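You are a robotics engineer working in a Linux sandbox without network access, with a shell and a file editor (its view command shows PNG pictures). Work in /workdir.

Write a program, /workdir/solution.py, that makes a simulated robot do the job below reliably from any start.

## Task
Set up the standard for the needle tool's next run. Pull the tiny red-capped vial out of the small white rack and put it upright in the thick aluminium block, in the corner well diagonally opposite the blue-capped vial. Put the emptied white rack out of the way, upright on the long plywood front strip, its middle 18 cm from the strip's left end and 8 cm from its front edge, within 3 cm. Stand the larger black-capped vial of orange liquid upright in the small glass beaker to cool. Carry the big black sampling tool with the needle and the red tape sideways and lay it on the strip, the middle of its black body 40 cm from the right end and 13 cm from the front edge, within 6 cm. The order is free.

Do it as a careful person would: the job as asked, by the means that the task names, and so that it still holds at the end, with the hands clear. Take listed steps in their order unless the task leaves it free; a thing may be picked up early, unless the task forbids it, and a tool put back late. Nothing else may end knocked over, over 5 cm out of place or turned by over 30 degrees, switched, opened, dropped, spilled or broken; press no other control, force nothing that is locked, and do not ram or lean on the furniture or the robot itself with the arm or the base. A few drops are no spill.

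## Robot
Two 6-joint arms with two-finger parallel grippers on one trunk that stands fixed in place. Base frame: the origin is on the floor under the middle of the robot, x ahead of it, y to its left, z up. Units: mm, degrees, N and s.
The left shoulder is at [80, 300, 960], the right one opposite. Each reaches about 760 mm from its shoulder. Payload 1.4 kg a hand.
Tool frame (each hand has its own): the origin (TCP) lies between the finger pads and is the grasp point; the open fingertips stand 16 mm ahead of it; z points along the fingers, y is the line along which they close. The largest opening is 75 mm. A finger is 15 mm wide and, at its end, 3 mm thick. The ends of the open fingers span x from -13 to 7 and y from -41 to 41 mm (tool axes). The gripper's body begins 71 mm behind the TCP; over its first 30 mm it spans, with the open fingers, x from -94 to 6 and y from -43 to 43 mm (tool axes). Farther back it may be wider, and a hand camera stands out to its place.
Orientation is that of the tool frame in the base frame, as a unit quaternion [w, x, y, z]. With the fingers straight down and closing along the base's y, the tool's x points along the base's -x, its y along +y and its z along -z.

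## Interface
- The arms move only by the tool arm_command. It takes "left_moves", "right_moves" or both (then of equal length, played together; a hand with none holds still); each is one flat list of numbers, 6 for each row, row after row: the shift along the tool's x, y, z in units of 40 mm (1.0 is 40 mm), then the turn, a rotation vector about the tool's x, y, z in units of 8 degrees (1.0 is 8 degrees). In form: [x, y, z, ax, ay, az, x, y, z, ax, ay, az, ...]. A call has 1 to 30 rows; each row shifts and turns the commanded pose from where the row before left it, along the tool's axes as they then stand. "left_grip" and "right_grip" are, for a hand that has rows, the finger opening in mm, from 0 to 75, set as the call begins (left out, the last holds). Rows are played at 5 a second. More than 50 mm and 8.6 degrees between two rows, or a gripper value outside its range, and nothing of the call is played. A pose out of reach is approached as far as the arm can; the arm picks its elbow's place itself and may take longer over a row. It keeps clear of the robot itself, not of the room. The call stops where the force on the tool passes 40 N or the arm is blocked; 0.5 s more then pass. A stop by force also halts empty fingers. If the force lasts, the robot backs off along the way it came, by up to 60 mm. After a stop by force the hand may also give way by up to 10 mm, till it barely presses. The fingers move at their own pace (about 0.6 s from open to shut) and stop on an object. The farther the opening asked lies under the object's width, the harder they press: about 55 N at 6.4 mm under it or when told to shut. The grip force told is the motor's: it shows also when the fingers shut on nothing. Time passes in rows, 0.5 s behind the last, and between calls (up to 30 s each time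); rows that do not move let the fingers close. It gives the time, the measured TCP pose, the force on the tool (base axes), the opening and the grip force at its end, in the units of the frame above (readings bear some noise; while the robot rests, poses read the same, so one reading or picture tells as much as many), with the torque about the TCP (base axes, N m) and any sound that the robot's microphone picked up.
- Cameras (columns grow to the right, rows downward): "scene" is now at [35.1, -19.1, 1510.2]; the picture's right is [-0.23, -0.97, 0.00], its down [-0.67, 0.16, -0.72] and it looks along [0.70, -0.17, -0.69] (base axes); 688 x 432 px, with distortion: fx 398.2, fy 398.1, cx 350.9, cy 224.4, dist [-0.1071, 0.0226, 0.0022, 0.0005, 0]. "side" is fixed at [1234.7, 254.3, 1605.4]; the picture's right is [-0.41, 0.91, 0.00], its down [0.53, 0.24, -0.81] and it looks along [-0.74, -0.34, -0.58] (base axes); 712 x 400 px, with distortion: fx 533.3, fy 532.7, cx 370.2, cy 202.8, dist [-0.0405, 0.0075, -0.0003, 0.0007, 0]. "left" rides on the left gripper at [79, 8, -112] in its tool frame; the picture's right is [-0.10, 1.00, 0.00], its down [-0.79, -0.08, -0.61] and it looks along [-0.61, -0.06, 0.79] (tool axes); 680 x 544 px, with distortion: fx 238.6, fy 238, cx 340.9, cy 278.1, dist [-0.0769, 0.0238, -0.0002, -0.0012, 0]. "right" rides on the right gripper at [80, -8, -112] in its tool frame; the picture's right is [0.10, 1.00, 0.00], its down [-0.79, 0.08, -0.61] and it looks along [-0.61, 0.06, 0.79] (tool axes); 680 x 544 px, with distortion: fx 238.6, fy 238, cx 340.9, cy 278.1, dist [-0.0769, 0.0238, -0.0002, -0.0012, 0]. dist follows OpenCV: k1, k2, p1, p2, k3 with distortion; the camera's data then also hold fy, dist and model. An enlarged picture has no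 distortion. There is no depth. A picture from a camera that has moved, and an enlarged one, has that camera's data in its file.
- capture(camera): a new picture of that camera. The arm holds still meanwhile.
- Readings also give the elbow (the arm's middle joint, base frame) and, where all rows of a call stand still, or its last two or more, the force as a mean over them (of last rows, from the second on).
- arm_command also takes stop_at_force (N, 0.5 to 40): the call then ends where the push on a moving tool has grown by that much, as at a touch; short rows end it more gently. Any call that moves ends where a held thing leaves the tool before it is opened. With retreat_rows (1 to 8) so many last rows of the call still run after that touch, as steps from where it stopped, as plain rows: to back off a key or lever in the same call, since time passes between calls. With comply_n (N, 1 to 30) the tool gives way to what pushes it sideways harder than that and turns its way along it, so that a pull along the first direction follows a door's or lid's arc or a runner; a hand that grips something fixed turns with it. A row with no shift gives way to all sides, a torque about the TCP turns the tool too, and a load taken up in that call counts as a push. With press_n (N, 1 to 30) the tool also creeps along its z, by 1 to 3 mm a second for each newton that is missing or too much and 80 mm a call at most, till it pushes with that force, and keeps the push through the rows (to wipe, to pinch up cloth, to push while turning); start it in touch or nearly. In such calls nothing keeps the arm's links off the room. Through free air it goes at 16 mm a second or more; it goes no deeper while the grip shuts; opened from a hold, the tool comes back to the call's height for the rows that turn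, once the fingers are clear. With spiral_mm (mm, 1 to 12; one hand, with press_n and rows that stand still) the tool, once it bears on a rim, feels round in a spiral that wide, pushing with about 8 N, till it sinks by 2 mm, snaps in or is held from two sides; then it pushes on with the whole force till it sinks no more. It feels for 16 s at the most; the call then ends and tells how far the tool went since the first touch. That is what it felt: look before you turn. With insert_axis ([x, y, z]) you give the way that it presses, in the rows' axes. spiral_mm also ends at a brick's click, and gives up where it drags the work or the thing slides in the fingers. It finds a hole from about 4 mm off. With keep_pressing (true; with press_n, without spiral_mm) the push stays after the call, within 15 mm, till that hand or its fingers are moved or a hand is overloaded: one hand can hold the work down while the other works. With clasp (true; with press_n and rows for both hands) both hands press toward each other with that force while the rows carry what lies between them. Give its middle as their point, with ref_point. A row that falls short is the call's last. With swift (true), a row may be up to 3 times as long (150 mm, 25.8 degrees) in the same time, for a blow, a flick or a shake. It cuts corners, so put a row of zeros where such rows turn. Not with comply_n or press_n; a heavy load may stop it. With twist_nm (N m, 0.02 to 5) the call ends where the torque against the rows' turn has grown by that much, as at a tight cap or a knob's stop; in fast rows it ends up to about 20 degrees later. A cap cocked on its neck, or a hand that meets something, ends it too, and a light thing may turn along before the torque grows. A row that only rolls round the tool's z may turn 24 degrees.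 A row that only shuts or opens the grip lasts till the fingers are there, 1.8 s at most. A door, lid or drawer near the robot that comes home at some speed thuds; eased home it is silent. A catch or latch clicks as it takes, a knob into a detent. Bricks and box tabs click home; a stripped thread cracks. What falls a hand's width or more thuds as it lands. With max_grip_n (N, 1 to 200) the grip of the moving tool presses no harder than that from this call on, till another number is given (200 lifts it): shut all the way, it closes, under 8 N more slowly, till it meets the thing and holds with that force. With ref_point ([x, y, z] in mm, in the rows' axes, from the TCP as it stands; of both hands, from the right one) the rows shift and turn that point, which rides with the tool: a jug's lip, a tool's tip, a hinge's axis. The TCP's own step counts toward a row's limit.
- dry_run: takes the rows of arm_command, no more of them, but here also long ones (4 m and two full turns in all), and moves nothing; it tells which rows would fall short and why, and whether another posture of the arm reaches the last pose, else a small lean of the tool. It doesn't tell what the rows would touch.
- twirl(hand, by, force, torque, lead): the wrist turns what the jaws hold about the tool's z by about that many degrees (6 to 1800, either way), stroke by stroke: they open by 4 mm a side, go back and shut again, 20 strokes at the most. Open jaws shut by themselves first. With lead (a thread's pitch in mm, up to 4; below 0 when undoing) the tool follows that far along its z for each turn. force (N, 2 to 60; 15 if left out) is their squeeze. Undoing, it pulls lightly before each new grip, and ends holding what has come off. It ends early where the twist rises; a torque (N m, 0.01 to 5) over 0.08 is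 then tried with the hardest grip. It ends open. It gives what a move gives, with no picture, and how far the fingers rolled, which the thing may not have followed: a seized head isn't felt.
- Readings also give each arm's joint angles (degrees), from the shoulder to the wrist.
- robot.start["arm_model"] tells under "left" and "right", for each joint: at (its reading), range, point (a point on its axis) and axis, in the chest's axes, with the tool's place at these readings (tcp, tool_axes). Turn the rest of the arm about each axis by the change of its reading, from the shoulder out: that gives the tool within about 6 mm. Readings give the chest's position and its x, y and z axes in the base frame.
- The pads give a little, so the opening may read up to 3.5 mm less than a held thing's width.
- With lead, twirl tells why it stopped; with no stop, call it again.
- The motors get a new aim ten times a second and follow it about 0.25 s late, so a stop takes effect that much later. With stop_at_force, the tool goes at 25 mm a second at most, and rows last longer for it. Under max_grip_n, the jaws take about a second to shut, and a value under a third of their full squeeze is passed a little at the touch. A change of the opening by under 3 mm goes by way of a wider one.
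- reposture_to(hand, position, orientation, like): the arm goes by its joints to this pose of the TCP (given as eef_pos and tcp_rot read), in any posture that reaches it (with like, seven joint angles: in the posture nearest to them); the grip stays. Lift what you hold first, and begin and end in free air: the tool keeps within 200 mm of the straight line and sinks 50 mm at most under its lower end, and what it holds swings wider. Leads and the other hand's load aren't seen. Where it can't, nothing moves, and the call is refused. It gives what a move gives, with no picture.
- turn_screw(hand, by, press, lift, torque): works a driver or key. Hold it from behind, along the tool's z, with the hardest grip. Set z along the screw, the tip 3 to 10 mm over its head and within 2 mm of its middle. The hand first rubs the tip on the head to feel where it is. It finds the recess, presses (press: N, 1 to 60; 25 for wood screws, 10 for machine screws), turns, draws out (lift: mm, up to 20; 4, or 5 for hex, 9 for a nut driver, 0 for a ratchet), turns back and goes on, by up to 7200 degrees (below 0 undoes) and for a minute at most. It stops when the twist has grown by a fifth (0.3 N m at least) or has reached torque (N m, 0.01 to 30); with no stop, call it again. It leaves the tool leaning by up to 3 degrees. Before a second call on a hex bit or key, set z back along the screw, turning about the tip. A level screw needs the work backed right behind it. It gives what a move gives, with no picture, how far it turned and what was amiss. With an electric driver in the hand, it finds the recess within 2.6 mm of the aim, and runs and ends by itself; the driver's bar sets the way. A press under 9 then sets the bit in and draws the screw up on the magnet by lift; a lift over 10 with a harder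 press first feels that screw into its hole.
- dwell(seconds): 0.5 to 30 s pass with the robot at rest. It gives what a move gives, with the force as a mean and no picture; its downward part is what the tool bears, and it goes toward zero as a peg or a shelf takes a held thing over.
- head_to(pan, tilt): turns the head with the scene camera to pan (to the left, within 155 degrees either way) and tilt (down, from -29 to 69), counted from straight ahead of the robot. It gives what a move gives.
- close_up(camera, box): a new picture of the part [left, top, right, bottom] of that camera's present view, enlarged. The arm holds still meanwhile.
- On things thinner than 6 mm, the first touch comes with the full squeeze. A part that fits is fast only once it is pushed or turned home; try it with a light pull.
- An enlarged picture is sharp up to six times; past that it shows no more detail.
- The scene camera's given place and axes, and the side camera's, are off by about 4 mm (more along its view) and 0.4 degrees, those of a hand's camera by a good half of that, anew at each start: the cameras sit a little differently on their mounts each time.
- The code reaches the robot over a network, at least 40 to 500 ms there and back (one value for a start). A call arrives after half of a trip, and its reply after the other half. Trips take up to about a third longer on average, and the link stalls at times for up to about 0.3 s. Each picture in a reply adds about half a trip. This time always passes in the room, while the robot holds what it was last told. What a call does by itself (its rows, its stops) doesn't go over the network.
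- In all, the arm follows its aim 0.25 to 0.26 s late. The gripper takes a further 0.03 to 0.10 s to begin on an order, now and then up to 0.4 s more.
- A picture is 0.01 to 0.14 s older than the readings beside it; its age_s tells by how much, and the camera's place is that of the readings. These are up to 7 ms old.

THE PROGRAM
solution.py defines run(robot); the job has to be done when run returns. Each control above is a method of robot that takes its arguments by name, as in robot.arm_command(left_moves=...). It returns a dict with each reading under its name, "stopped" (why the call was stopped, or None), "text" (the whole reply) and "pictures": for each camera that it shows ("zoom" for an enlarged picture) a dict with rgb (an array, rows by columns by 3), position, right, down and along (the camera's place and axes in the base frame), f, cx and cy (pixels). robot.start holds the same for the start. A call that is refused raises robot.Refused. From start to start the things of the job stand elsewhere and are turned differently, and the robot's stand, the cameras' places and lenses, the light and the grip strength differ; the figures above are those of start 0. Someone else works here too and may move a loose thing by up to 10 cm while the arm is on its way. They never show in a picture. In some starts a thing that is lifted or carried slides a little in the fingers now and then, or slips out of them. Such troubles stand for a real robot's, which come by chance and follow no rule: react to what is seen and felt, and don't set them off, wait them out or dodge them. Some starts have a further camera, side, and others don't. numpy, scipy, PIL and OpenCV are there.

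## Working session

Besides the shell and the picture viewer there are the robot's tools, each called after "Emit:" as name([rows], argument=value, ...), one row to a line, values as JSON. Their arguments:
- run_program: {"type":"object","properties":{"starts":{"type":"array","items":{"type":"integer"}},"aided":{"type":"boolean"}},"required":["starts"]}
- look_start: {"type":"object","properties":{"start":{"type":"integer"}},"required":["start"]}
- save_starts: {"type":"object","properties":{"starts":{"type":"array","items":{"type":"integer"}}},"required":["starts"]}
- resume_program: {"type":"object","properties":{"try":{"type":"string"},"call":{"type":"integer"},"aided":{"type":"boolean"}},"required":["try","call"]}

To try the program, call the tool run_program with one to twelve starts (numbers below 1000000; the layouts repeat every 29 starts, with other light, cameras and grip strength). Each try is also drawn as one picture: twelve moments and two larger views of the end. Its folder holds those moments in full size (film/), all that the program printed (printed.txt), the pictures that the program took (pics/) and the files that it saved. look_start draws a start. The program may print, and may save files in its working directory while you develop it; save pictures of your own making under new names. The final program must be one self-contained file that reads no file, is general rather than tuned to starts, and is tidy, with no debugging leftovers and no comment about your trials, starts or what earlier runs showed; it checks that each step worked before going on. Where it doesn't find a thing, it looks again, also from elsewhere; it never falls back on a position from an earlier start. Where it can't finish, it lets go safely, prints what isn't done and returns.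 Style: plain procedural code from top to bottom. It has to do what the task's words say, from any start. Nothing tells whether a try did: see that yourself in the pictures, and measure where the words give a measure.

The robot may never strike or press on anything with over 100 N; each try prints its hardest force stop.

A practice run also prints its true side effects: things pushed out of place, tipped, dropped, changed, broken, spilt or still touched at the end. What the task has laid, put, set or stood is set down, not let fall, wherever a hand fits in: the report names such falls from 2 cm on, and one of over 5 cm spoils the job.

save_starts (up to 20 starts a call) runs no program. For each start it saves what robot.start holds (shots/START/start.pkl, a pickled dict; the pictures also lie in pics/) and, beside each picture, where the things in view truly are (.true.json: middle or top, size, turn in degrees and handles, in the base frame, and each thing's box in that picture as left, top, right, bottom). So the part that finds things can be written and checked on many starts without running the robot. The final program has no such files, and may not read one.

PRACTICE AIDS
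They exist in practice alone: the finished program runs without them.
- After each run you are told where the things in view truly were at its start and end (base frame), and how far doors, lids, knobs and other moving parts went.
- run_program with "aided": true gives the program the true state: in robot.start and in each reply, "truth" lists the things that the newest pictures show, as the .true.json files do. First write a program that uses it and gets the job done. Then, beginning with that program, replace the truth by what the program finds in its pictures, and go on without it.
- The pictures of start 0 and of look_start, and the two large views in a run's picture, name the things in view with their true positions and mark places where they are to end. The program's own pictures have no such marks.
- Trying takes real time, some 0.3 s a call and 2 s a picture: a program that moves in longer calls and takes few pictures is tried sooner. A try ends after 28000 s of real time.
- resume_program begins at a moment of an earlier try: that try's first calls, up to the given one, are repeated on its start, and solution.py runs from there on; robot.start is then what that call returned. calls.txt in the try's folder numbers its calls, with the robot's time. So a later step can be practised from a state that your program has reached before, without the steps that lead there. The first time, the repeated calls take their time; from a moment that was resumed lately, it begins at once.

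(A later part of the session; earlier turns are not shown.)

```bash
cd /workdir && sed -n 1,480p solution.py
```

```text
"""Set up the standard for the needle tool's next run.

The head camera finds the things by matching their shapes and colours. The hand camera then shows where the soft arm
truly is before each grasp and each placing. Every step is checked with the head camera and tried again if need be.
Lengths are in mm and angles in degrees; a thing's pose is (x, y, yaw) on the strip.
"""
from types import SimpleNamespace

import cv2
import numpy as np
from scipy.optimize import least_squares
from scipy.spatial.transform import Rotation

TABLE = 907.0
UP = np.array([0.0, 0.0, 1.0])
state = SimpleNamespace(robot=None, reading=None, arms={}, things={})


class Trouble(Exception):
    """A step did not work out."""


# ---------------------------------------------------------------- geometry

def turn(vector):
    return Rotation.from_rotvec(np.radians(vector)).as_matrix()


def turn_of(matrix):
    return np.degrees(Rotation.from_matrix(matrix).as_rotvec())


def yawed(angle):
    return turn([0, 0, angle])


def wrapped(angle, period=360):
    return (angle + period / 2) % period - period / 2


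def distance(first, second):
    return np.linalg.norm(first[:2] - second[:2])


def hand_axes(lean, heading, roll=0):
    """Fingers leaning forward from straight down, pointing along a heading, rolled about themselves."""
    return yawed(heading) @ turn([0, 180 - lean, 0]) @ yawed(roll)


def lean_of(axes):
    return np.degrees(np.arccos(-axes[2, 2]))


def heading_of(axes):
    return np.degrees(np.arctan2(axes[1, 2], axes[0, 2]))


def level_ahead(axes):
    return yawed(heading_of(axes))[:, 0]


def place(points, pose):
    """Points of a thing's own frame in the base frame, for a pose (x, y, yaw)."""
    return np.asarray(points, float) @ yawed(pose[2]).T + [pose[0], pose[1], 0]


# ---------------------------------------------------------------- arm model

UPPER_ARM, FOREARM, WRIST_LINK, ELBOW_STRAIGHT = 264.0, 252.2, 74.1, 13.75
WRIST_TO_TCP = np.array([43.9, 0.0, 166.2])
JOINT_LOW = np.array([-100, -80, 22, -84, -84, -115])
JOINT_HIGH = np.array([100, 110, 165, 84, 84, 115])
STIFFNESS = np.array([80, 80, 80, 10, 10, 10.0])
FRICTION = np.array([0.2, 0.65, 0.45, 0.35, 0.3, 0.3])
TREMOR = np.array([0.55, 2.0, -1.6, -1.3, -0.95, 0.8])
SKEW_SPREAD = np.array([0.6, 0.9, 0.9, 1.2, 1.5, 1.5])
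MAX_STRETCH = 508.0


def forward(arm, joints):
    """TCP and tool axes for the joints: swing, shoulder, elbow, wrist pitch, yaw and roll."""
    swing, shoulder, elbow, pitch, yaw, roll = np.radians(joints)
    out = np.array([np.cos(swing), np.sin(swing), 0])
    side = np.array([-np.sin(swing), np.cos(swing), 0])
    upper, fore, last = (np.sin(a) * out + np.cos(a) * UP for a in (
        shoulder, shoulder + elbow - np.radians(ELBOW_STRAIGHT), shoulder + elbow + pitch))
    z = np.cos(yaw) * last + np.sin(yaw) * side
    x = np.cross(side, last)
    x = np.cos(roll) * x + np.sin(roll) * np.cross(z, x)
    axes = np.c_[x, np.cross(z, x), z]
    wrist = arm.root + 20 * out + UPPER_ARM * upper + FOREARM * fore + WRIST_LINK * last
    return wrist + axes @ WRIST_TO_TCP, axes


def inverse(arm, tcp, axes):
    """Joints for a tool pose, and how far the arm stretches for it."""
    wrist = tcp - axes @ WRIST_TO_TCP - arm.root
    swing = np.arctan2(wrist[1], wrist[0])
    out = np.array([np.cos(swing), np.sin(swing), 0])
    side = np.array([-np.sin(swing), np.cos(swing), 0])
    x, z = axes[:, 0], axes[:, 2]
    last = np.arctan2(z @ out, z[2]) % (2 * np.pi)
    ahead = wrist @ out - 20 - WRIST_LINK * np.sin(last)
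    above = wrist[2] - WRIST_LINK * np.cos(last)
    stretch = np.hypot(ahead, above)
    bend = np.arccos(np.clip((stretch ** 2 - UPPER_ARM ** 2 - FOREARM ** 2) / (2 * UPPER_ARM * FOREARM), -1, 1))
    shoulder = np.arctan2(ahead, above) - np.arctan2(FOREARM * np.sin(bend), UPPER_ARM + FOREARM * np.cos(bend))
    elbow = bend + np.radians(ELBOW_STRAIGHT)
    unrolled = np.cos(last) * out - np.sin(last) * UP
    roll = np.arctan2(np.cross(unrolled, x) @ z, unrolled @ x)
    return np.degrees([swing, shoulder, elbow, last - shoulder - elbow, np.arcsin(z @ side), roll]), stretch


def jacobian(arm, joints, point=(0, 0, 0)):
    """Shift (mm) of a point given in tool axes, and turn (degrees) of the tool, per degree of each joint."""
    tcp, axes = forward(arm, joints)
    moved = [forward(arm, joints + 0.01 * unit) for unit in np.eye(6)]
    return np.array([np.r_[p - tcp + (a - axes) @ point, turn_of(a @ axes.T)] for p, a in moved]).T / 0.01


def reachable(arm, tcp, axes, limit=MAX_STRETCH):
    joints, stretch = inverse(arm, tcp - arm.shift, axes)
    return stretch <= limit and np.all(joints > JOINT_LOW) and np.all(joints < JOINT_HIGH)


def read_pose(arm):
    w, x, y, z = state.reading[arm.name + '_tcp_rot']
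    return np.array(state.reading[arm.name + '_eef_pos']), Rotation.from_quat([x, y, z, w]).as_matrix()


def read_joints(arm):
    return inverse(arm, *read_pose(arm))[0]


def true_pose(arm, joints=None):
    """The read pose, corrected by what the hand camera has shown of the joints' skew and the hand's place."""
    tcp, axes = forward(arm, (read_joints(arm) if joints is None else joints) + arm.skew)
    return tcp + arm.shift, axes


def joints_for(arm, tcp, axes):
    if not reachable(arm, tcp, axes, MAX_STRETCH + 5):
        raise Trouble('a pose is out of reach')
    return inverse(arm, tcp - arm.shift, axes)[0] - arm.skew


def opening(arm):
    return state.reading[arm.name + '_opening']


def new_arm(name, side):
    arm = SimpleNamespace(name=name, side=side, root=np.array(state.reading['chest position']) + [60, 300 * side, 0],
                          skew=np.zeros(6), shift=np.zeros(3), trim=np.zeros(6), mount=np.zeros(3),
                          hold=None, weight=0.0, balance=np.zeros(3))
    arm.command, arm.aim = read_pose(arm), read_joints(arm)
    return arm


# ---------------------------------------------------------------- moving

# How closely the TCP is to be placed: ahead, aside and in height.
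ROUGH, FAIR, FINE, EXACT = (2.5, 2.5, 5), (1.5, 1.5, 3), (1.2, 1.0, 2), (1.3, 0.6, 3)


def sag(arm, joints, weight):
    """How far the soft joints must be commanded past their places to bear a weight at the hand's balance point."""
    return np.degrees(np.degrees(weight * jacobian(arm, joints, arm.balance)[2]) / 1000 / STIFFNESS)


def start_afresh(arm):
    """After a stop the arm may have sunk from its commanded pose, so command the pose in which it now is."""
    arm.command, arm.aim, arm.trim, arm.weight = read_pose(arm), read_joints(arm), np.zeros(6), 0.0
    position, orientation, joints = (state.reading[arm.name + key] for key in ('_eef_pos', '_tcp_rot', '_joint angles'))
    state.reading = state.robot.reposture_to(hand=arm.name, position=position, orientation=orientation, like=joints)


def play(arm, path, grip=None, weights=None, **options):
    """Command one row for each set of joints, with the weight that the hand is to bear in that row."""
    if grip is not None:
        options[arm.name + '_grip'] = float(grip)
    if weights is None:
        weights = np.full(len(path), arm.weight)
    for first in range(0, len(path), 30):
        rows, (tcp, axes) = [], arm.command
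        for aim, weight in zip(path[first:first + 30], weights[first:]):
            last_tcp, last_axes = tcp, axes
            tcp, axes = forward(arm, aim + (sag(arm, aim, weight) if weight else 0))
            rows += [*(last_axes.T @ (tcp - last_tcp) / 40), *(turn_of(last_axes.T @ axes) / 8)]
        state.reading = state.robot.arm_command(**{arm.name + '_moves': [float(v) for v in rows]}, **options)
        arm.command, arm.aim, arm.weight = (tcp, axes), aim, weight
        if state.reading['stopped']:
            reason = state.reading['stopped']
            start_afresh(arm)
            raise Trouble(reason)


def run_through(arm, waypoints, pace, grip=None, rest=0):
    """Move through joint waypoints at an even pace (mm a row), and rest for some rows at the end."""
    points = np.array([arm.aim, *waypoints])
    poses = [forward(arm, joints) for joints in points]
    lengths = [max(np.linalg.norm(p - q), 7 * np.abs(j - k).max(), 6 * np.linalg.norm(turn_of(a.T @ b)), 1e-6)
               for (p, a), (q, b), j, k in zip(poses, poses[1:], points, points[1:])]
    along = np.r_[0, np.cumsum(lengths)]
    stations = np.r_[np.linspace(0, along[-1], int(along[-1] / pace) + 2)[1:], [along[-1]] * rest]
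    play(arm, np.array([np.interp(stations, along, column) for column in points.T]).T, grip)


def line(arm, start, end):
    """Joint waypoints along a straight line between two tool poses."""
    (p, a), (q, b) = start, end
    joints_for(arm, q, b)
    shares = np.linspace(0, 1, int(np.linalg.norm(q - p) / 15) + 2)[1:]
    return [inverse(arm, p + s * (q - p) - arm.shift, a @ turn(s * turn_of(a.T @ b)))[0] - arm.skew for s in shares]


def move(arm, tcp, axes, pace):
    waypoints = np.array(line(arm, true_pose(arm), (tcp, axes)))
    run_through(arm, waypoints + arm.trim + FRICTION * np.clip((waypoints - read_joints(arm)) / 0.5, -1, 1), pace)


def bear(arm, weight):
    """Ease over to bearing another weight; below zero, the hand presses down."""
    rows = int(abs(weight - arm.weight)) + 3
    play(arm, [arm.aim] * rows, weights=np.linspace(arm.weight, weight, rows + 1)[1:])


def swing(arm, joints, grip=None):
    run_through(arm, [joints + arm.trim], 32, grip)


def set_grip(arm, width, **options):
    play(arm, [arm.aim] * 5, width, **options)


def settle(arm, tcp, axes, tolerance, tries=6):
    """Free the joints from their friction with a fading tremor and trim their sag, until the TCP is in place."""
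    goal = joints_for(arm, tcp, axes)
    for _ in range(tries):
        miss = (tcp - true_pose(arm)[0]) @ yawed(heading_of(axes))
        if np.linalg.norm(miss / tolerance) < 1 and np.abs(goal - read_joints(arm))[3:].max() < 1.5:
            break
        play(arm, goal + arm.trim + np.outer(np.linspace(1, 0, 12) * (-1) ** np.arange(12), TREMOR))
        arm.trim = np.clip(arm.trim + 0.7 * (goal - read_joints(arm)), -1.5, 1.5)


def go(arm, tcp, axes, pace, tolerance, tries=6):
    move(arm, tcp, axes, pace)
    settle(arm, tcp, axes, tolerance, tries)


def folded(swing_angle):
    return np.array([swing_angle, -20, 110, 45, 0, 0.0])


def park(arm):
    """Fold the arm above the height of the bench, then swing it out of the head camera's view."""
    if np.abs(read_joints(arm) - folded(60 * arm.side)).max() > 10:
        swing(arm, folded(read_joints(arm)[0]))
        swing(arm, folded(60 * arm.side), grip=75)


# ---------------------------------------------------------------- cameras

def as_view(picture):
    """A picture with its camera as the readings give it."""
    return SimpleNamespace(
        rgb=picture['rgb'], position=np.array(picture['position'], float),
        axes=np.array([picture['right'], picture['down'], picture['along']], float),
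        focal=np.array([picture['f'], picture.get('fy', picture['f'])]),
        centre=np.array([picture['cx'], picture['cy']]), dist=np.array(picture.get('dist', np.zeros(5)), float))


def project(view, points):
    seen = (points - view.position) @ view.axes.T
    flat = seen[..., :2] / np.maximum(seen[..., 2:], 1.0)
    if view.dist.any():
        k1, k2, p1, p2 = view.dist[:4]
        square = np.minimum((flat ** 2).sum(-1, keepdims=True), 5.0)
        flat = flat * (1 + k1 * square + k2 * square ** 2 + 2 * (flat @ [p2, p1])[..., None]) + square * [p2, p1]
    return view.centre + view.focal * flat


def lens(view, scale=1.0):
    return np.array([[view.focal[0] * scale, 0, view.centre[0] * scale],
                     [0, view.focal[1] * scale, view.centre[1] * scale], [0, 0, 1]])


def rays(view, pixels):
    flat = cv2.undistortPoints(np.asarray(pixels, float).reshape(-1, 1, 2), lens(view), view.dist).reshape(-1, 2)
    return np.c_[flat, np.ones(len(flat))] @ view.axes


def on_level(view, pixels, height):
    ways = rays(view, pixels)
    return view.position + ways * (height - view.position[2]) / ways[:, 2:]


def straight_edges(view):
    """For each straight edge in a picture, the normal of its plane through the camera, and its length in pixels."""
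    height, width = view.rgb.shape[:2]
    wide = lens(view, 1.5) * [[0.87, 1, 1], [1, 0.87, 1], [1, 1, 1]]
    size = width * 3 // 2, height * 3 // 2
    maps = cv2.initUndistortRectifyMap(lens(view), view.dist, None, wide, size, cv2.CV_32FC1)
    grey = (16 * np.sqrt(view.rgb.mean(2))).astype(np.uint8)
    grey = cv2.remap(grey, *maps, cv2.INTER_CUBIC, borderMode=cv2.BORDER_REPLICATE)
    ends = cv2.createLineSegmentDetector().detect(grey)[0].reshape(-1, 2, 2).astype(float)
    length = np.linalg.norm(ends[:, 0] - ends[:, 1], axis=1) / 1.3
    ends = np.dstack([(ends - wide[:2, 2]) / np.diag(wide)[:2], np.ones(ends.shape[:2])])
    x, y = ends.mean(1).T[:2]
    on_gripper = ((abs(x) < 0.8) & (y > 0.15) & (y < 0.9)) | ((abs(x) < 0.4) & (y > 0.8))
    pixels = project(view, view.position + 100 * ends @ view.axes)
    inside = np.all((pixels > -15) & (pixels < [width + 15, height + 15]), axis=(1, 2))
    wanted = (length > 14) & inside & ~(on_gripper & (view.camera != 'scene'))
    normals = np.cross(ends[wanted, 0], ends[wanted, 1]) @ view.axes
    return normals / np.linalg.norm(normals, axis=1, keepdims=True), length[wanted]


def room_turn(view, span):
    """The turn that sets a camera true, from the room's straight edges, which run along the base axes."""
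    normals, length = straight_edges(view)

    def agreement(turns, spread):
        misfit = np.abs(turns.astype(np.float32) @ normals.T.astype(np.float32)).min(1)
        return (np.minimum(length, 60) / (1 + misfit ** 2 / (spread ** 2 + (0.1 / length) ** 2))).sum(1)

    def polished(guess):
        for spread in (0.01, 0.007, 0.005, 0.005, 0.004, 0.004, 0.003, 0.003):
            turned = normals @ guess.T
            axis = np.abs(turned).argmin(1)
            misfit = turned[np.arange(len(axis)), axis]
            slope = np.cross(turned, np.eye(3)[axis])
            noise = np.hypot(spread, 0.12 / length)
            weight = 1 / noise ** 2 / (1 + (misfit / noise) ** 2) ** 2
            normal_matrix = slope.T @ (slope * weight[:, None]) + 100 * np.eye(3)
            guess = turn(-np.degrees(np.linalg.solve(normal_matrix, slope.T @ (weight * misfit)))) @ guess
        return guess

    steps = np.arange(-span, span + 0.1, 0.75)
    turns = turn(np.stack(np.meshgrid(steps, steps, steps), -1).reshape(-1, 3))
    finalists = np.array([polished(guess) for guess in turns[np.argsort(-agreement(turns, 0.008))[:12]]])
    best = finalists[agreement(finalists, 0.003).argmax()]
    for axis in np.eye(3):
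        turns = turn((np.arange(-span, span + 0.1, 0.1) - turn_of(best) @ axis)[:, None] * axis) @ best
        best = polished(turns[agreement(turns, 0.003).argmax()])
    return best


def hand_view(arm, picture):
    """A hand camera's picture, with the camera where it truly is."""
    view = as_view(picture)
    (read_tcp, read_axes), (tcp, axes) = read_pose(arm), true_pose(arm)
    correction = axes @ read_axes.T
    view.position = tcp + correction @ (view.position - read_tcp) - axes @ arm.mount
    view.axes = view.axes @ correction.T
    view.camera = arm.name
    return view


def take(camera):
    return state.robot.capture(camera=camera)['pictures'][camera]


def hand_look(arm):
    """Take a picture with the hand camera, and learn the joints' skew from it."""
    picture = take(arm.name)
    error = turn_of(room_turn(hand_view(arm, picture), 3 if arm.skew.any() else 9))
    wanted = turn(error) @ true_pose(arm)[1]
    joints = read_joints(arm)
    for _ in range(2):
        lever = jacobian(arm, joints + arm.skew)[3:] * SKEW_SPREAD
        arm.skew = arm.skew + SKEW_SPREAD * (np.linalg.pinv(lever) @ turn_of(wanted @ true_pose(arm)[1].T))
    return hand_view(arm, picture)


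def head_look(target):
    """Turn the head toward a point and take a picture."""
    way = np.asarray(target, float) - [0, 0, 1500]
    state.robot.head_to(pan=float(np.degrees(np.arctan2(way[1], way[0]))),
                        tilt=float(min(65, np.degrees(np.arctan2(-way[2], np.hypot(way[0], way[1]))))))
    view = as_view(take('scene'))
    view.camera, view.correction = 'scene', np.eye(3)
    return view


def enlarge(view, points, margin=1.1):
    """An enlarged picture, from the camera that took this view, of the part that holds the points."""
    height, width = view.rgb.shape[:2]
    pixels = project(view, np.asarray(points, float))
    low, high = pixels.min(0), pixels.max(0)
    share = np.clip(margin * ((high - low) / [width, height]).max(), 1 / 6, 0.95)
    size = share * np.array([width, height])
    corner = np.clip((low + high - size) / 2, 0, [width, height] - size)
    frame = [int(v) for v in (*corner, *(corner + size))]
    picture = state.robot.close_up(camera=view.camera, box=frame)['pictures']['zoom']
    return as_view(picture) if view.camera == 'scene' else hand_view(state.arms[view.camera], picture)


# ---------------------------------------------------------------- what the things look like
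# A thing has marks for the wide search: (colour, spot radius or 0 for an area, full contrast, weight, points),
# and convex parts whose outlines serve the exact fit: (colour, corners, which side of it counts).
# It counts as found where the search scores its likeness and the given share of its outline fits.

def grid(xs, ys, z):
    return np.array([[x, y, z] for x in xs for y in ys], float)


def ring(centre, radius, count=20):
    angles = np.arange(count) * 2 * np.pi / count
    return np.asarray(centre, float) + radius * np.c_[np.cos(angles), np.sin(angles), 0 * angles]


def cylinder(x, y, radius, low, high):
    return np.r_[ring([x, y, low], radius), ring([x, y, high], radius)]


def box(xs, ys, low, high):
    return np.r_[grid(xs, ys, low), grid(xs, ys, high)]


RACK_TOP, BLOCK_TOP, WELL_FLOOR, BEAKER_FLOOR, GLASS_TOP = TABLE + np.array([16, 40, 19, 9.3, 73])
RED_TOP, SMALL_VIAL = TABLE + 38, 35
RACK_HOLES = grid(np.arange(-36, 37, 18), (-18, 0, 18), RACK_TOP)
WELLS = grid(np.arange(-27, 28, 18), np.arange(-45, 46, 18), BLOCK_TOP)
TOOL_TOP = TABLE + 40
TOOL_SCREWS = np.array([[39.7, -149.6, 1], [-21, -149.6, 1], [59.4, 81.8, 1], [19.2, -84.4, 7],
                        [-27.2, -79.5, 7], [0, -22, 35], [0, 16.2, 35]]) + TOOL_TOP * UP
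TOOL_MIDDLE = np.array([10, -34, TABLE + 20.0])
STRIP_LENGTH, STRIP_DEPTH = 1280, 300

ALL_ROUND, NEAR_SIDE, FAR_SIDE = (-1, 1), (0.1, 1), (-1, -0.7)


def fingertips(width):
    """The ends of both fingers, in tool axes."""
    corners = ((5, 0.3, 16), (-6, 0.3, 16), (-20.2, 0.3, 0), (5, 0.3, 0), (5, 3, 16), (5, 5.9, 0))
    return [('dark', np.array([(x, side * (width / 2 + y), z) for x, y, z in corners]), ALL_ROUND) for side in (-1, 1)]


def strip_end(side):
    """The strip seen from the front corner of its left (1) or right (-1) end."""
    inward = -side * np.array([10, 60, 150, 250, 350])
    return SimpleNamespace(
        yaws=[-0.3, 0.3], likeness=0.5, share=0.45,
        marks=[('wood', 0, 1, 1, grid((10, 60, 120), inward[:2], TABLE)),
               ('wood', 0, 1, 1, grid([8], inward, TABLE - 30)),
               ('wood', 0, 1, -1, grid((20, 60, 120), (12 * side, 40 * side), TABLE)),
               ('wood', 0, 1, -1, grid([-10], inward, TABLE - 35))],
        parts=[('light', box((0, STRIP_DEPTH), (0, -side * STRIP_LENGTH), TABLE - 35, TABLE), ALL_ROUND)])


TOOL_DARK = np.r_[grid((-38, 58), (-105, -60, -15, 30, 78), TOOL_TOP), grid((15, 58), [-146], TOOL_TOP),
                  grid((-38, 10, 58), (-146, 78), TABLE + 5)]
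TOOL_BESIDE = np.concatenate([grid(xs, ys, z) for z in (TABLE, TOOL_TOP)
                              for xs, ys in (((-58, 78), (-140, -110, 75)), ((-35, 20), (-168, 100)))])
TOOL_RED = grid((-40, -20), (-140, -127), TOOL_TOP)
TOOL_BODY = [('dark', box((-46.5, 66), (-156, 88), TABLE, TOOL_TOP), ALL_ROUND)]
LOOKS = {
    'left end': strip_end(1),
    'right end': strip_end(-1),
    'rack': SimpleNamespace(
        yaws=np.arange(-90, 90, 3), likeness=0.53, share=0.75,
        marks=[('dark', 6, 0.3, 1, RACK_HOLES),
               ('blue', 0, 0.25, 1, grid((-45, -9, 9, 45), (-27, -9, 9, 27), RACK_TOP)),
               ('dark', 0, 1, -1, grid((-45, -9, 9, 45), (-27, -9, 9, 27), RACK_TOP)),
               ('blue', 0, 0.25, -1, np.r_[grid((-40, 0, 40), (-42, 42), TABLE + 8),
                                           grid((-62, 62), (-20, 0, 20), TABLE + 8)])],
        parts=[('dark', ring(hole, 6.3), ALL_ROUND) for hole in RACK_HOLES]),
    'block': SimpleNamespace(
        yaws=np.arange(-90, 90, 3), likeness=0.75, share=0.35,
        marks=[('dark', 6, 0.3, 1, WELLS),
               ('dark', 6, 0.3, -0.4, np.r_[grid((-45, 45), (-45, -9, 9, 45), BLOCK_TOP),
                                            grid((-27, 27), (-63, 63), BLOCK_TOP)])],
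        parts=[part for well in WELLS for part in (
            ('dark', ring(well, 6.9), NEAR_SIDE), ('light', ring(well, 6.9), FAR_SIDE),
            ('dark', ring(well - 0.8 * UP, 6.3), FAR_SIDE))]),
    'orange vial': SimpleNamespace(
        yaws=[0], likeness=0.4, share=0.7,
        marks=[('dark', 11, 1.0, 1, [[0, 0, GLASS_TOP - 6]]), ('orange', 11, 0.35, 1, [[0, 0, TABLE + 27]])],
        parts=[('dark', cylinder(0, 0, 10.1, GLASS_TOP - 9.9, GLASS_TOP), ALL_ROUND),
               ('orange', cylinder(0, 0, 10.2, TABLE + 21.7, TABLE + 31.15), ALL_ROUND)]),
```

Emit:
run_program(starts=[113,114,115,116,117,118,119,120,121,122,123,124])

```text
start 113: the program ran to its end; ended at 321 s after 161 calls; force stops 0; side effects: none; picture: runs/033_start113/film.png
truly, at the start (base frame, mm): red-capped standard vial middle [639.0, 310.0, 926.0], turned -90.0 degrees; front right well of the vial block top [623.0, 95.0, 926.0], turned -90.0 degrees; reaction vial middle [530.0, 220.0, 942.0], turned -90.0 degrees; small beaker middle [537.0, 71.0, 944.0], turned 174.0 degrees; white vial rack middle [675.0, 292.0, 915.0], turned -90.0 degrees; plywood front strip top [621.0, -85.0, 907.0], turned -90.0 degrees; needle sampling tool middle [629.0, -223.0, 948.0], turned -160.0 degrees; reaction vial cap middle [530.0, 220.0, 975.0], turned -90.0 degrees; solvent vial middle [614.0, -289.0, 961.0], turned -160.0 degrees; solvent vial cap middle [616.0, -295.0, 961.0], turned -160.0 degrees; vial cap middle [639.0, 310.0, 942.0], turned -90.0 degrees; solvent vial middle [664.0, -271.0, 961.0], turned -160.0 degrees; solvent vial cap middle [666.0, -277.0, 961.0], turned -160.0 degrees; aluminum vial block middle [650.0, 140.0, 927.0], turned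 -90.0 degrees; syringe plunger middle [696.0, -253.0, 931.0], slid to 0.0 (shut 0.0, open 30.0); sample vial middle [677.0, 185.0, 942.0], turned -90.0 degrees
truly, at the end (base frame, mm): red-capped standard vial middle [623.0, 95.0, 942.0], turned -149.0 degrees; front right well of the vial block top [623.0, 95.0, 926.0], turned -90.0 degrees; reaction vial middle [539.0, 69.0, 946.0], turned -106.0 degrees; small beaker middle [537.0, 71.0, 944.0], turned 174.0 degrees; white vial rack middle [568.0, 371.0, 915.0], turned -90.0 degrees; plywood front strip top [621.0, -85.0, 907.0], turned -90.0 degrees; needle sampling tool middle [638.0, -293.0, 948.0], turned -179.0 degrees; solvent vial cap middle [602.0, -357.0, 961.0], turned -178.0 degrees; solvent vial middle [602.0, -351.0, 961.0], turned -178.0 degrees
truly, parts that move: syringe plunger slides from 0 (shut) to 30 (open) mm: 0 at the start, 0 to 0 on the way, 0 at the end; hotplate power switch turns from -12 (shut) to 12 (open) degrees: 12 at the start, 12 to 12 on the way, 12 at the end; heat knob turns from 0 (shut) to 270 (open) degrees: 0 at the start, 0 to 0 on the way, 0 at the end; stir knob turns from 0 (shut) to 270 (open) degrees: 0 at the start, 0 to 0 on the way, 0 at the end
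All is done.

start 114: the program ran to its end; ended at 338 s after 166 calls; force stops 0; side effects: none; picture: runs/033_start114/film.png
truly, at the start (base frame, mm): red-capped standard vial middle [583.0, 309.0, 926.0], turned -90.0 degrees; front right well of the vial block top [573.0, 95.0, 926.0], turned -90.0 degrees; reaction vial middle [480.0, 220.0, 942.0], turned -90.0 degrees; small beaker middle [497.0, 92.0, 944.0], turned -179.0 degrees; white vial rack middle [619.0, 291.0, 915.0], turned -90.0 degrees; plywood front strip top [571.0, -85.0, 907.0], turned -90.0 degrees; needle sampling tool middle [557.0, -155.0, 948.0], turned 178.0 degrees; reaction vial cap middle [480.0, 220.0, 975.0], turned -90.0 degrees; solvent vial cap middle [518.0, -217.0, 961.0], turned 178.0 degrees; solvent vial middle [519.0, -211.0, 961.0], turned 178.0 degrees; solvent vial cap middle [571.0, -218.0, 961.0], turned 178.0 degrees; vial cap middle [583.0, 309.0, 942.0], turned -90.0 degrees; solvent vial middle [572.0, -212.0, 961.0], turned 178.0 degrees; syringe plunger middle [608.0, -208.0, 931.0], slid to 0.0 (shut 0.0, open 30.0); aluminum vial block middle [600.0, 140.0, 927.0], turned -90.0 degrees; sample vial middle [627.0, 185.0, 942.0], turned -90.0 degrees
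truly, at the end (base frame, mm): red-capped standard vial middle [573.0, 96.0, 942.0], turned -127.0 degrees; front right well of the vial block top [573.0, 95.0, 926.0], turned -90.0 degrees; reaction vial middle [498.0, 90.0, 946.0], turned -105.0 degrees; small beaker middle [497.0, 92.0, 944.0], turned -179.0 degrees; white vial rack middle [519.0, 371.0, 915.0], turned -90.0 degrees; plywood front strip top [571.0, -85.0, 907.0], turned -90.0 degrees; needle sampling tool middle [590.0, -299.0, 948.0], turned -179.0 degrees; solvent vial cap middle [553.0, -363.0, 961.0], turned -179.0 degrees; solvent vial middle [553.0, -356.0, 961.0], turned -179.0 degrees; solvent vial cap middle [606.0, -362.0, 961.0], turned -179.0 degrees
truly, parts that move: syringe plunger slides from 0 (shut) to 30 (open) mm: 0 at the start, 0 to 0 on the way, 0 at the end; hotplate power switch turns from -12 (shut) to 12 (open) degrees: 12 at the start, 12 to 12 on the way, 12 at the end; heat knob turns from 0 (shut) to 270 (open) degrees: 0 at the start, 0 to 0 on the way, 0 at the end; stir knob turns from 0 (shut) to 270 (open) degrees: 0 at the start, 0 to 0 on the way, 0 at the end
All is done.

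start 115: the program ran to its end; ended at 644 s after 274 calls; force stops 0; side effects: none; picture: runs/033_start115/film.png
truly, at the start (base frame, mm): red-capped standard vial middle [467.0, 293.0, 926.0], turned -90.0 degrees; front right well of the vial block top [573.0, 95.0, 926.0], turned -90.0 degrees; reaction vial middle [480.0, 220.0, 942.0], turned -90.0 degrees; small beaker middle [503.0, 149.0, 944.0], turned 157.0 degrees; white vial rack middle [503.0, 275.0, 915.0], turned -90.0 degrees; plywood front strip top [571.0, -85.0, 907.0], turned -90.0 degrees; needle sampling tool middle [567.0, -144.0, 948.0], turned 0.0 degrees; vial cap middle [467.0, 293.0, 942.0], turned -90.0 degrees; reaction vial cap middle [480.0, 220.0, 975.0], turned -90.0 degrees; syringe plunger middle [514.0, -93.0, 931.0], slid to 0.0 (shut 0.0, open 30.0); solvent vial middle [550.0, -87.0, 961.0], turned 0.0 degrees; aluminum vial block middle [600.0, 140.0, 927.0], turned -90.0 degrees; sample vial middle [627.0, 185.0, 942.0], turned -90.0 degrees; vial cap middle [627.0, 185.0, 958.0], turned -90.0 degrees; solvent vial cap middle [550.0, -81.0, 961.0], turned 0.0 degrees; solvent vial middle [603.0, -87.0, 961.0], turned 0.0 degrees
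truly, at the end (base frame, mm): front right well of the vial block top [573.0, 95.0, 926.0], turned -90.0 degrees; reaction vial middle [504.0, 148.0, 946.0], turned -89.0 degrees; small beaker middle [503.0, 149.0, 944.0], turned 157.0 degrees; white vial rack middle [522.0, 371.0, 915.0], turned -90.0 degrees; plywood front strip top [571.0, -85.0, 907.0], turned -90.0 degrees; needle sampling tool middle [545.0, -349.0, 948.0], turned 0.0 degrees; syringe plunger middle [492.0, -298.0, 931.0], slid to 0.0 (shut 0.0, open 30.0); solvent vial middle [528.0, -293.0, 961.0], turned 0.0 degrees
truly, parts that move: syringe plunger slides from 0 (shut) to 30 (open) mm: 0 at the start, 0 to 0 on the way, 0 at the end; hotplate power switch turns from -12 (shut) to 12 (open) degrees: 12 at the start, 12 to 12 on the way, 12 at the end; heat knob turns from 0 (shut) to 270 (open) degrees: 0 at the start, 0 to 0 on the way, 0 at the end
Trouble with moving the red-capped vial to the block: a pose is out of reach.
All is done.

start 116: the program ran to its end; ended at 473 s after 204 calls; force stops 0; side effects: none; picture: runs/033_start116/film.png
truly, at the start (base frame, mm): red-capped standard vial middle [568.0, 242.0, 926.0], turned -90.0 degrees; front right well of the vial block top [623.0, 45.0, 926.0], turned -90.0 degrees; reaction vial middle [530.0, 170.0, 942.0], turned -90.0 degrees; small beaker middle [529.0, 107.0, 944.0], turned -44.0 degrees; white vial rack middle [604.0, 224.0, 915.0], turned -90.0 degrees; plywood front strip top [621.0, -135.0, 907.0], turned -90.0 degrees; needle sampling tool middle [659.0, -202.0, 948.0], turned 8.0 degrees; vial cap middle [568.0, 242.0, 942.0], turned -90.0 degrees; reaction vial cap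 middle [530.0, 170.0, 975.0], turned -90.0 degrees; syringe plunger middle [600.0, -159.0, 931.0], slid to 0.0 (shut 0.0, open 30.0); solvent vial middle [635.0, -148.0, 961.0], turned 8.0 degrees; solvent vial cap middle [634.0, -142.0, 961.0], turned 8.0 degrees; sample vial middle [677.0, 135.0, 942.0], turned -90.0 degrees; aluminum vial block middle [650.0, 90.0, 927.0], turned -90.0 degrees; vial cap middle [677.0, 135.0, 958.0], turned -90.0 degrees; solvent vial middle [687.0, -141.0, 961.0], turned 8.0 degrees
truly, at the end (base frame, mm): red-capped standard vial middle [623.0, 45.0, 942.0], turned -96.0 degrees; front right well of the vial block top [623.0, 45.0, 926.0], turned -90.0 degrees; reaction vial middle [530.0, 110.0, 946.0], turned -49.0 degrees; small beaker middle [529.0, 107.0, 944.0], turned -44.0 degrees; white vial rack middle [567.0, 321.0, 915.0], turned -90.0 degrees; plywood front strip top [621.0, -135.0, 907.0], turned -90.0 degrees; needle sampling tool middle [600.0, -401.0, 948.0], turned 0.0 degrees; syringe plunger middle [548.0, -350.0, 931.0], slid to 0.0 (shut 0.0, open 30.0); solvent vial middle [585.0, -345.0, 961.0], turned 0.0 degrees
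truly, parts that move: syringe plunger slides from 0 (shut) to 30 (open) mm: 0 at the start, 0 to 0 on the way, 0 at the end
Trouble with putting the emptied rack away: the rack is not where it was.
All is done.

start 117: the program ran to its end; ended at 510 s after 207 calls; force stops 0; side effects: none; picture: runs/033_start117/film.png
truly, at the start (base frame, mm): red-capped standard vial middle [686.0, 388.0, 926.0], turned -90.0 degrees; front right well of the vial block top [623.0, 145.0, 926.0], turned -90.0 degrees; reaction vial middle [530.0, 270.0, 942.0], turned -90.0 degrees; small beaker middle [524.0, 196.0, 944.0], turned 74.0 degrees; white vial rack middle [722.0, 370.0, 915.0], turned -90.0 degrees; plywood front strip top [621.0, -35.0, 907.0], turned -90.0 degrees; needle sampling tool middle [608.0, -132.0, 948.0], turned -13.0 degrees; syringe plunger middle [568.0, -70.0, 931.0], slid to 0.0 (shut 0.0, open 30.0); solvent vial middle [604.0, -73.0, 961.0], turned -13.0 degrees; solvent vial middle [656.0, -85.0, 961.0], turned -13.0 degrees; solvent vial cap middle [606.0, -67.0, 961.0], turned -13.0 degrees; solvent vial cap middle [658.0, -78.0, 961.0], turned -13.0 degrees; reaction vial cap middle [530.0, 270.0, 975.0], turned -90.0 degrees; lab wipe cloth middle [653.0, 798.0, 872.0]
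truly, at the end (base frame, mm): front right well of the vial block top [624.0, 145.0, 926.0], turned -90.0 degrees; reaction vial middle [527.0, 195.0, 946.0], turned -91.0 degrees; small beaker middle [524.0, 196.0, 944.0], turned 74.0 degrees; white vial rack middle [564.0, 419.0, 915.0], turned -90.0 degrees; plywood front strip top [621.0, -35.0, 907.0], turned -90.0 degrees; needle sampling tool middle [593.0, -302.0, 948.0], turned -1.0 degrees
truly, parts that move: syringe plunger slides from 0 (shut) to 30 (open) mm: 0 at the start, 0 to 0 on the way, 0 at the end; heat knob turns from 0 (shut) to 270 (open) degrees: 0 at the start, 0 to 0 on the way, 0 at the end; hotplate power switch turns from -12 (shut) to 12 (open) degrees: 12 at the start, 12 to 12 on the way, 12 at the end; stir knob turns from 0 (shut) to 270 (open) degrees: 0 at the start, 0 to 0 on the way, 0 at the end
All is done.

start 118: the program ran to its end; ended at 400 s after 165 calls; force stops 0; side effects: none; picture: runs/033_start118/film.png
truly, at the start (base frame, mm): red-capped standard vial middle [676.0, 306.0, 926.0], turned -90.0 degrees; front right well of the vial block top [623.0, 95.0, 926.0], turned -90.0 degrees; reaction vial middle [530.0, 220.0, 942.0], turned -90.0 degrees; small beaker middle [529.0, 138.0, 944.0], turned 87.0 degrees; white vial rack middle [712.0, 288.0, 915.0], turned -90.0 degrees; plywood front strip top [621.0, -85.0, 907.0], turned -90.0 degrees; needle sampling tool middle [622.0, -224.0, 948.0], turned -170.0 degrees; reaction vial cap middle [530.0, 220.0, 975.0], turned -90.0 degrees; solvent vial middle [596.0, -286.0, 961.0], turned -170.0 degrees; solvent vial cap middle [597.0, -293.0, 961.0], turned -170.0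 degrees; solvent vial middle [648.0, -277.0, 961.0], turned -170.0 degrees; solvent vial cap middle [649.0, -283.0, 961.0], turned -170.0 degrees; vial cap middle [676.0, 306.0, 942.0], turned -90.0 degrees; syringe plunger middle [683.0, -265.0, 931.0], slid to 0.0 (shut 0.0, open 30.0); aluminum vial block middle [650.0, 140.0, 927.0], turned -90.0 degrees; sample vial middle [677.0, 185.0, 942.0], turned -90.0 degrees
truly, at the end (base frame, mm): red-capped standard vial middle [623.0, 95.0, 942.0], turned -81.0 degrees; front right well of the vial block top [623.0, 95.0, 926.0], turned -90.0 degrees; reaction vial middle [532.0, 135.0, 946.0], turned -100.0 degrees; small beaker middle [529.0, 138.0, 944.0], turned 86.0 degrees; white vial rack middle [569.0, 368.0, 915.0], turned -90.0 degrees; plywood front strip top [621.0, -85.0, 907.0], turned -90.0 degrees; needle sampling tool middle [639.0, -298.0, 948.0], turned -180.0 degrees; solvent vial cap middle [602.0, -362.0, 961.0], turned -180.0 degrees; solvent vial middle [602.0, -355.0, 961.0], turned -180.0 degrees
truly, parts that move: syringe plunger slides from 0 (shut) to 30 (open) mm: 0 at the start, 0 to 0 on the way, 0 at the end; hotplate power switch turns from -12 (shut) to 12 (open) degrees: 12 at the start, 12 to 12 on the way, 12 at the end; heat knob turns from 0 (shut) to 270 (open) degrees: 0 at the start, 0 to 0 on the way, 0 at the end; stir knob turns from 0 (shut) to 270 (open) degrees: 0 at the start, 0 to 0 on the way, 0 at the end
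All is done.

start 119: the program ran to its end; ended at 443 s after 178 calls; force stops 0; side effects: none; picture: runs/033_start119/film.png
truly, at the start (base frame, mm): red-capped standard vial middle [682.0, 322.0, 926.0], turned -90.0 degrees; front right well of the vial block top [623.0, 95.0, 926.0], turned -90.0 degrees; reaction vial middle [530.0, 220.0, 942.0], turned -90.0 degrees; small beaker middle [521.0, 93.0, 944.0], turned -159.0 degrees; white vial rack middle [718.0, 304.0, 915.0], turned -90.0 degrees; plywood front strip top [621.0, -85.0, 907.0], turned -90.0 degrees; needle sampling tool middle [640.0, -211.0, 948.0], turned -2.0 degrees; reaction vial cap middle [530.0, 220.0, 975.0], turned -90.0 degrees; syringe plunger middle [589.0, -158.0, 931.0], slid to 0.0 (shut 0.0, open 30.0); solvent vial middle [626.0, -154.0, 961.0], turned -2.0 degrees; vial cap middle [682.0, 322.0, 942.0], turned -90.0 degrees; aluminum vial block middle [650.0, 140.0, 927.0], turned -90.0 degrees; sample vial middle [677.0, 185.0, 942.0], turned -90.0 degrees; vial cap middle [677.0, 185.0, 958.0], turned -90.0 degrees; solvent vial cap middle [626.0, -148.0, 961.0], turned -2.0 degrees; solvent vial middle [679.0, -156.0, 961.0], turned -2.0 degrees
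truly, at the end (base frame, mm): front right well of the vial block top [623.0, 95.0, 926.0], turned -90.0 degrees; reaction vial middle [526.0, 92.0, 946.0], turned -105.0 degrees; small beaker middle [521.0, 93.0, 944.0], turned -159.0 degrees; white vial rack middle [565.0, 369.0, 915.0], turned -90.0 degrees; plywood front strip top [621.0, -85.0, 907.0], turned -90.0 degrees; needle sampling tool middle [598.0, -353.0, 948.0], turned 0.0 degrees
truly, parts that move: syringe plunger slides from 0 (shut) to 30 (open) mm: 0 at the start, 0 to 0 on the way, 0 at the end; heat knob turns from 0 (shut) to 270 (open) degrees: 0 at the start, 0 to 0 on the way, 0 at the end; hotplate power switch turns from -12 (shut) to 12 (open) degrees: 12 at the start, 12 to 12 on the way, 12 at the end; stir knob turns from 0 (shut) to 270 (open) degrees: 0 at the start, 0 to 0 on the way, 0 at the end
All is done.

start 120: the program ran to its end; ended at 381 s after 180 calls; force stops 0; side effects: none; picture: runs/033_start120/film.png
truly, at the start (base frame, mm): red-capped standard vial middle [578.0, 422.0, 926.0], turned -90.0 degrees; front right well of the vial block top [623.0, 95.0, 926.0], turned -90.0 degrees; reaction vial middle [530.0, 220.0, 942.0], turned -90.0 degrees; small beaker middle [520.0, 111.0, 944.0], turned 126.0 degrees; white vial rack middle [614.0, 404.0, 915.0], turned -90.0 degrees; plywood front strip top [621.0, -85.0, 907.0], turned -90.0 degrees; needle sampling tool middle [674.0, -169.0, 948.0], turned -11.0 degrees; syringe plunger middle [632.0, -109.0, 931.0], slid to 0.0 (shut 0.0, open 30.0); solvent vial middle [668.0, -110.0, 961.0], turned -11.0 degrees; vial cap middle [578.0, 422.0, 942.0], turned -90.0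 degrees; solvent vial cap middle [670.0, -104.0, 961.0], turned -11.0 degrees; solvent vial middle [721.0, -120.0, 961.0], turned -11.0 degrees; solvent vial cap middle [722.0, -114.0, 961.0], turned -11.0 degrees; lab wipe cloth middle [653.0, 748.0, 872.0]
truly, at the end (base frame, mm): front right well of the vial block top [623.0, 95.0, 926.0], turned -90.0 degrees; reaction vial middle [524.0, 109.0, 946.0], turned -103.0 degrees; small beaker middle [520.0, 111.0, 944.0], turned 126.0 degrees; white vial rack middle [569.0, 374.0, 915.0], turned -90.0 degrees; plywood front strip top [621.0, -85.0, 907.0], turned -90.0 degrees; needle sampling tool middle [628.0, -353.0, 948.0], turned 0.0 degrees
truly, parts that move: syringe plunger slides from 0 (shut) to 30 (open) mm: 0 at the start, 0 to 0 on the way, 0 at the end; heat knob turns from 0 (shut) to 270 (open) degrees: 0 at the start, 0 to 0 on the way, 0 at the end; hotplate power switch turns from -12 (shut) to 12 (open) degrees: 12 at the start, 12 to 12 on the way, 12 at the end
All is done.

start 121: the program ran to its end; ended at 400 s after 200 calls; force stops 0; side effects: none; picture: runs/033_start121/film.png
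truly, at the start (base frame, mm): red-capped standard vial middle [612.0, 345.0, 926.0], turned -90.0 degrees; front right well of the vial block top [523.0, 95.0, 926.0], turned -90.0 degrees; reaction vial middle [430.0, 220.0, 942.0], turned -90.0 degrees; small beaker middle [450.0, 75.0, 944.0], turned -52.0 degrees; white vial rack middle [648.0, 327.0, 915.0], turned -90.0 degrees; plywood front strip top [521.0, -85.0, 907.0], turned -90.0 degrees; needle sampling tool middle [528.0, -214.0, 948.0], turned -2.0 degrees; reaction vial cap middle [430.0, 220.0, 975.0], turned -90.0 degrees; syringe plunger middle [477.0, -161.0, 931.0], slid to 0.0 (shut 0.0, open 30.0); solvent vial middle [514.0, -157.0, 961.0], turned -2.0 degrees; aluminum vial block middle [550.0, 140.0, 927.0], turned -90.0 degrees; solvent vial cap middle [514.0, -151.0, 961.0], turned -2.0 degrees; sample vial middle [577.0, 185.0, 942.0], turned -90.0 degrees; vial cap middle [577.0, 185.0, 958.0], turned -90.0 degrees; solvent vial middle [567.0, -159.0, 961.0], turned -2.0 degrees; vial cap middle [612.0, 345.0, 942.0], turned -90.0 degrees
truly, at the end (base frame, mm): red-capped standard vial middle [523.0, 95.0, 942.0], turned -165.0 degrees; front right well of the vial block top [523.0, 95.0, 926.0], turned -90.0 degrees; reaction vial middle [452.0, 73.0, 946.0], turned -108.0 degrees; small beaker middle [450.0, 75.0, 944.0], turned -52.0 degrees; white vial rack middle [474.0, 368.0, 915.0], turned -90.0 degrees; plywood front strip top [521.0, -85.0, 907.0], turned -90.0 degrees; needle sampling tool middle [496.0, -354.0, 948.0], turned -2.0 degrees; syringe plunger middle [446.0, -301.0, 931.0], slid to 0.0 (shut 0.0, open 30.0); solvent vial middle [483.0, -297.0, 961.0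], turned -1.0 degrees; lab wipe cloth middle [553.0, 748.0, 872.0]; solvent vial cap middle [483.0, -291.0, 961.0], turned -1.0 degrees; solvent vial middle [535.0, -298.0, 961.0], turned -1.0 degrees
truly, parts that move: syringe plunger slides from 0 (shut) to 30 (open) mm: 0 at the start, 0 to 0 on the way, 0 at the end; heat knob turns from 0 (shut) to 270 (open) degrees: 0 at the start, 0 to 0 on the way, 0 at the end; hotplate power switch turns from -12 (shut) to 12 (open) degrees: 12 at the start, 12 to 12 on the way, 12 at the end; stir knob turns from 0 (shut) to 270 (open) degrees: 0 at the start, 0 to 0 on the way, 0 at the end; chromatograph power switch turns from -12 (shut) to 12 (open) degrees: 12 at the start, 12 to 12 on the way, 12 at the end
Trouble with putting the emptied rack away: the rack is not where it was.
All is done.

start 122: the program ran to its end; ended at 332 s after 158 calls; force stops 0; side effects: none; picture: runs/033_start122/film.png
truly, at the start (base frame, mm): red-capped standard vial middle [618.0, 234.0, 926.0], turned -90.0 degrees; front right well of the vial block top [623.0, 45.0, 926.0], turned -90.0 degrees; reaction vial middle [530.0, 170.0, 942.0], turned -90.0 degrees; small beaker middle [551.0, 86.0, 944.0], turned 86.0 degrees; white vial rack middle [654.0, 216.0, 915.0], turned -90.0 degrees; plywood front strip top [621.0, -135.0, 907.0], turned -90.0 degrees; needle sampling tool middle [585.0, -252.0, 948.0], turned 3.0 degrees; syringe plunger middle [530.0, -203.0, 931.0], slid to 0.0 (shut 0.0, open 30.0); reaction vial cap middle [530.0, 170.0, 975.0], turned -90.0 degrees; solvent vial middle [566.0, -196.0, 961.0], turned 3.0 degrees; solvent vial cap middle [565.0, -190.0, 961.0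], turned 3.0 degrees; vial cap middle [618.0, 234.0, 942.0], turned -90.0 degrees; solvent vial middle [619.0, -193.0, 961.0], turned 3.0 degrees; solvent vial cap middle [618.0, -187.0, 961.0], turned 3.0 degrees; sample vial middle [677.0, 135.0, 942.0], turned -90.0 degrees; aluminum vial block middle [650.0, 90.0, 927.0], turned -90.0 degrees
truly, at the end (base frame, mm): red-capped standard vial middle [623.0, 45.0, 942.0], turned -112.0 degrees; front right well of the vial block top [623.0, 45.0, 926.0], turned -90.0 degrees; reaction vial middle [552.0, 84.0, 946.0], turned -98.0 degrees; small beaker middle [551.0, 85.0, 944.0], turned 86.0 degrees; white vial rack middle [572.0, 323.0, 915.0], turned -90.0 degrees; plywood front strip top [621.0, -135.0, 907.0], turned -90.0 degrees; needle sampling tool middle [596.0, -403.0, 948.0], turned 0.0 degrees; syringe plunger middle [544.0, -351.0, 931.0], slid to -0.0 (shut 0.0, open 30.0); solvent vial middle [582.0, -347.0, 961.0], turned 0.0 degrees; solvent vial cap middle [582.0, -340.0, 961.0], turned 0.0 degrees
truly, parts that move: syringe plunger slides from 0 (shut) to 30 (open) mm: 0 at the start, 0 to 0 on the way, -0 at the end; hotplate power switch turns from -12 (shut) to 12 (open) degrees: 12 at the start, 12 to 12 on the way, 12 at the end; heat knob turns from 0 (shut) to 270 (open) degrees: 0 at the start, 0 to 0 on the way, 0 at the end; stir knob turns from 0 (shut) to 270 (open) degrees: 0 at the start, 0 to 0 on the way, 0 at the end
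All is done.

start 123: the program ran to its end; ended at 362 s after 166 calls; force stops 0; side effects: none; picture: runs/033_start123/film.png
truly, at the start (base frame, mm): red-capped standard vial middle [566.0, 361.0, 926.0], turned -90.0 degrees; front right well of the vial block top [623.0, 45.0, 926.0], turned -90.0 degrees; reaction vial middle [530.0, 170.0, 942.0], turned -90.0 degrees; small beaker middle [534.0, 104.0, 944.0], turned 108.0 degrees; white vial rack middle [602.0, 343.0, 915.0], turned -90.0 degrees; plywood front strip top [621.0, -135.0, 907.0], turned -90.0 degrees; needle sampling tool middle [679.0, -214.0, 948.0], turned -172.0 degrees; solvent vial middle [651.0, -275.0, 961.0], turned -172.0 degrees; solvent vial cap middle [652.0, -282.0, 961.0], turned -172.0 degrees; solvent vial middle [703.0, -268.0, 961.0], turned -172.0 degrees; solvent vial cap middle [704.0, -274.0, 961.0], turned -172.0 degrees; syringe plunger middle [738.0, -258.0, 931.0], slid to 0.0 (shut 0.0, open 30.0); vial cap middle [566.0, 361.0, 942.0], turned -90.0 degrees; lab wipe cloth middle [653.0, 698.0, 872.0]
truly, at the end (base frame, mm): red-capped standard vial middle [624.0, 46.0, 942.0], turned -103.0 degrees; front right well of the vial block top [623.0, 45.0, 926.0], turned -90.0 degrees; reaction vial middle [528.0, 103.0, 946.0], turned -48.0 degrees; small beaker middle [532.0, 102.0, 944.0], turned 110.0 degrees; white vial rack middle [570.0, 318.0, 915.0], turned -90.0 degrees; plywood front strip top [621.0, -135.0, 907.0], turned -90.0 degrees; needle sampling tool middle [641.0, -355.0, 948.0], turned -180.0 degrees; solvent vial cap middle [605.0, -418.0, 961.0], turned -180.0 degrees; solvent vial middle [605.0, -411.0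, 961.0], turned -180.0 degrees
truly, parts that move: syringe plunger slides from 0 (shut) to 30 (open) mm: 0 at the start, 0 to 0 on the way, 0 at the end; hotplate power switch turns from -12 (shut) to 12 (open) degrees: 12 at the start, 12 to 12 on the way, 12 at the end; heat knob turns from 0 (shut) to 270 (open) degrees: 0 at the start, 0 to 0 on the way, 0 at the end
All is done.

start 124: the program ran to its end; ended at 329 s after 154 calls; force stops 0; side effects: none; picture: runs/033_start124/film.png
truly, at the start (base frame, mm): red-capped standard vial middle [625.0, 399.0, 926.0], turned -90.0 degrees; front right well of the vial block top [573.0, 95.0, 926.0], turned -90.0 degrees; reaction vial middle [480.0, 220.0, 942.0], turned -90.0 degrees; small beaker middle [480.0, 74.0, 944.0], turned -3.0 degrees; white vial rack middle [661.0, 381.0, 915.0], turned -90.0 degrees; plywood front strip top [571.0, -85.0, 907.0], turned -90.0 degrees; needle sampling tool middle [574.0, -260.0, 948.0], turned -13.0 degrees; reaction vial cap middle [480.0, 220.0, 975.0], turned -90.0 degrees; syringe plunger middle [535.0, -198.0, 931.0], slid to 0.0 (shut 0.0, open 30.0); solvent vial middle [571.0, -201.0, 961.0], turned -13.0 degrees; solvent vial cap middle [572.0, -195.0, 961.0], turned -13.0 degrees; solvent vial middle [623.0, -213.0, 961.0], turned -13.0 degrees; aluminum vial block middle [600.0, 140.0, 927.0], turned -90.0 degrees; vial cap middle [625.0, 399.0, 942.0], turned -90.0 degrees; sample vial middle [627.0, 185.0, 942.0], turned -90.0 degrees; vial cap middle [627.0, 185.0, 958.0], turned -90.0 degrees
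truly, at the end (base frame, mm): red-capped standard vial middle [573.0, 95.0, 942.0], turned -114.0 degrees; front right well of the vial block top [573.0, 95.0, 926.0], turned -90.0 degrees; reaction vial middle [482.0, 70.0, 946.0], turned -108.0 degrees; small beaker middle [480.0, 74.0, 944.0], turned -3.0 degrees; white vial rack middle [524.0, 369.0, 915.0], turned -90.0 degrees; plywood front strip top [571.0, -85.0, 907.0], turned -90.0 degrees; needle sampling tool middle [538.0, -350.0, 948.0], turned 0.0 degrees; syringe plunger middle [486.0, -298.0, 931.0], slid to 0.0 (shut 0.0, open 30.0); solvent vial middle [523.0, -293.0, 961.0], turned 0.0 degrees
truly, parts that move: syringe plunger slides from 0 (shut) to 30 (open) mm: 0 at the start, 0 to 0 on the way, 0 at the end; heat knob turns from 0 (shut) to 270 (open) degrees: 0 at the start, 0 to 0 on the way, 0 at the end; chromatograph power switch turns from -12 (shut) to 12 (open) degrees: 12 at the start, 12 to 12 on the way, 12 at the end; hotplate power switch turns from -12 (shut) to 12 (open) degrees: 12 at the start, 12 to 12 on the way, 12 at the end
All is done.
```

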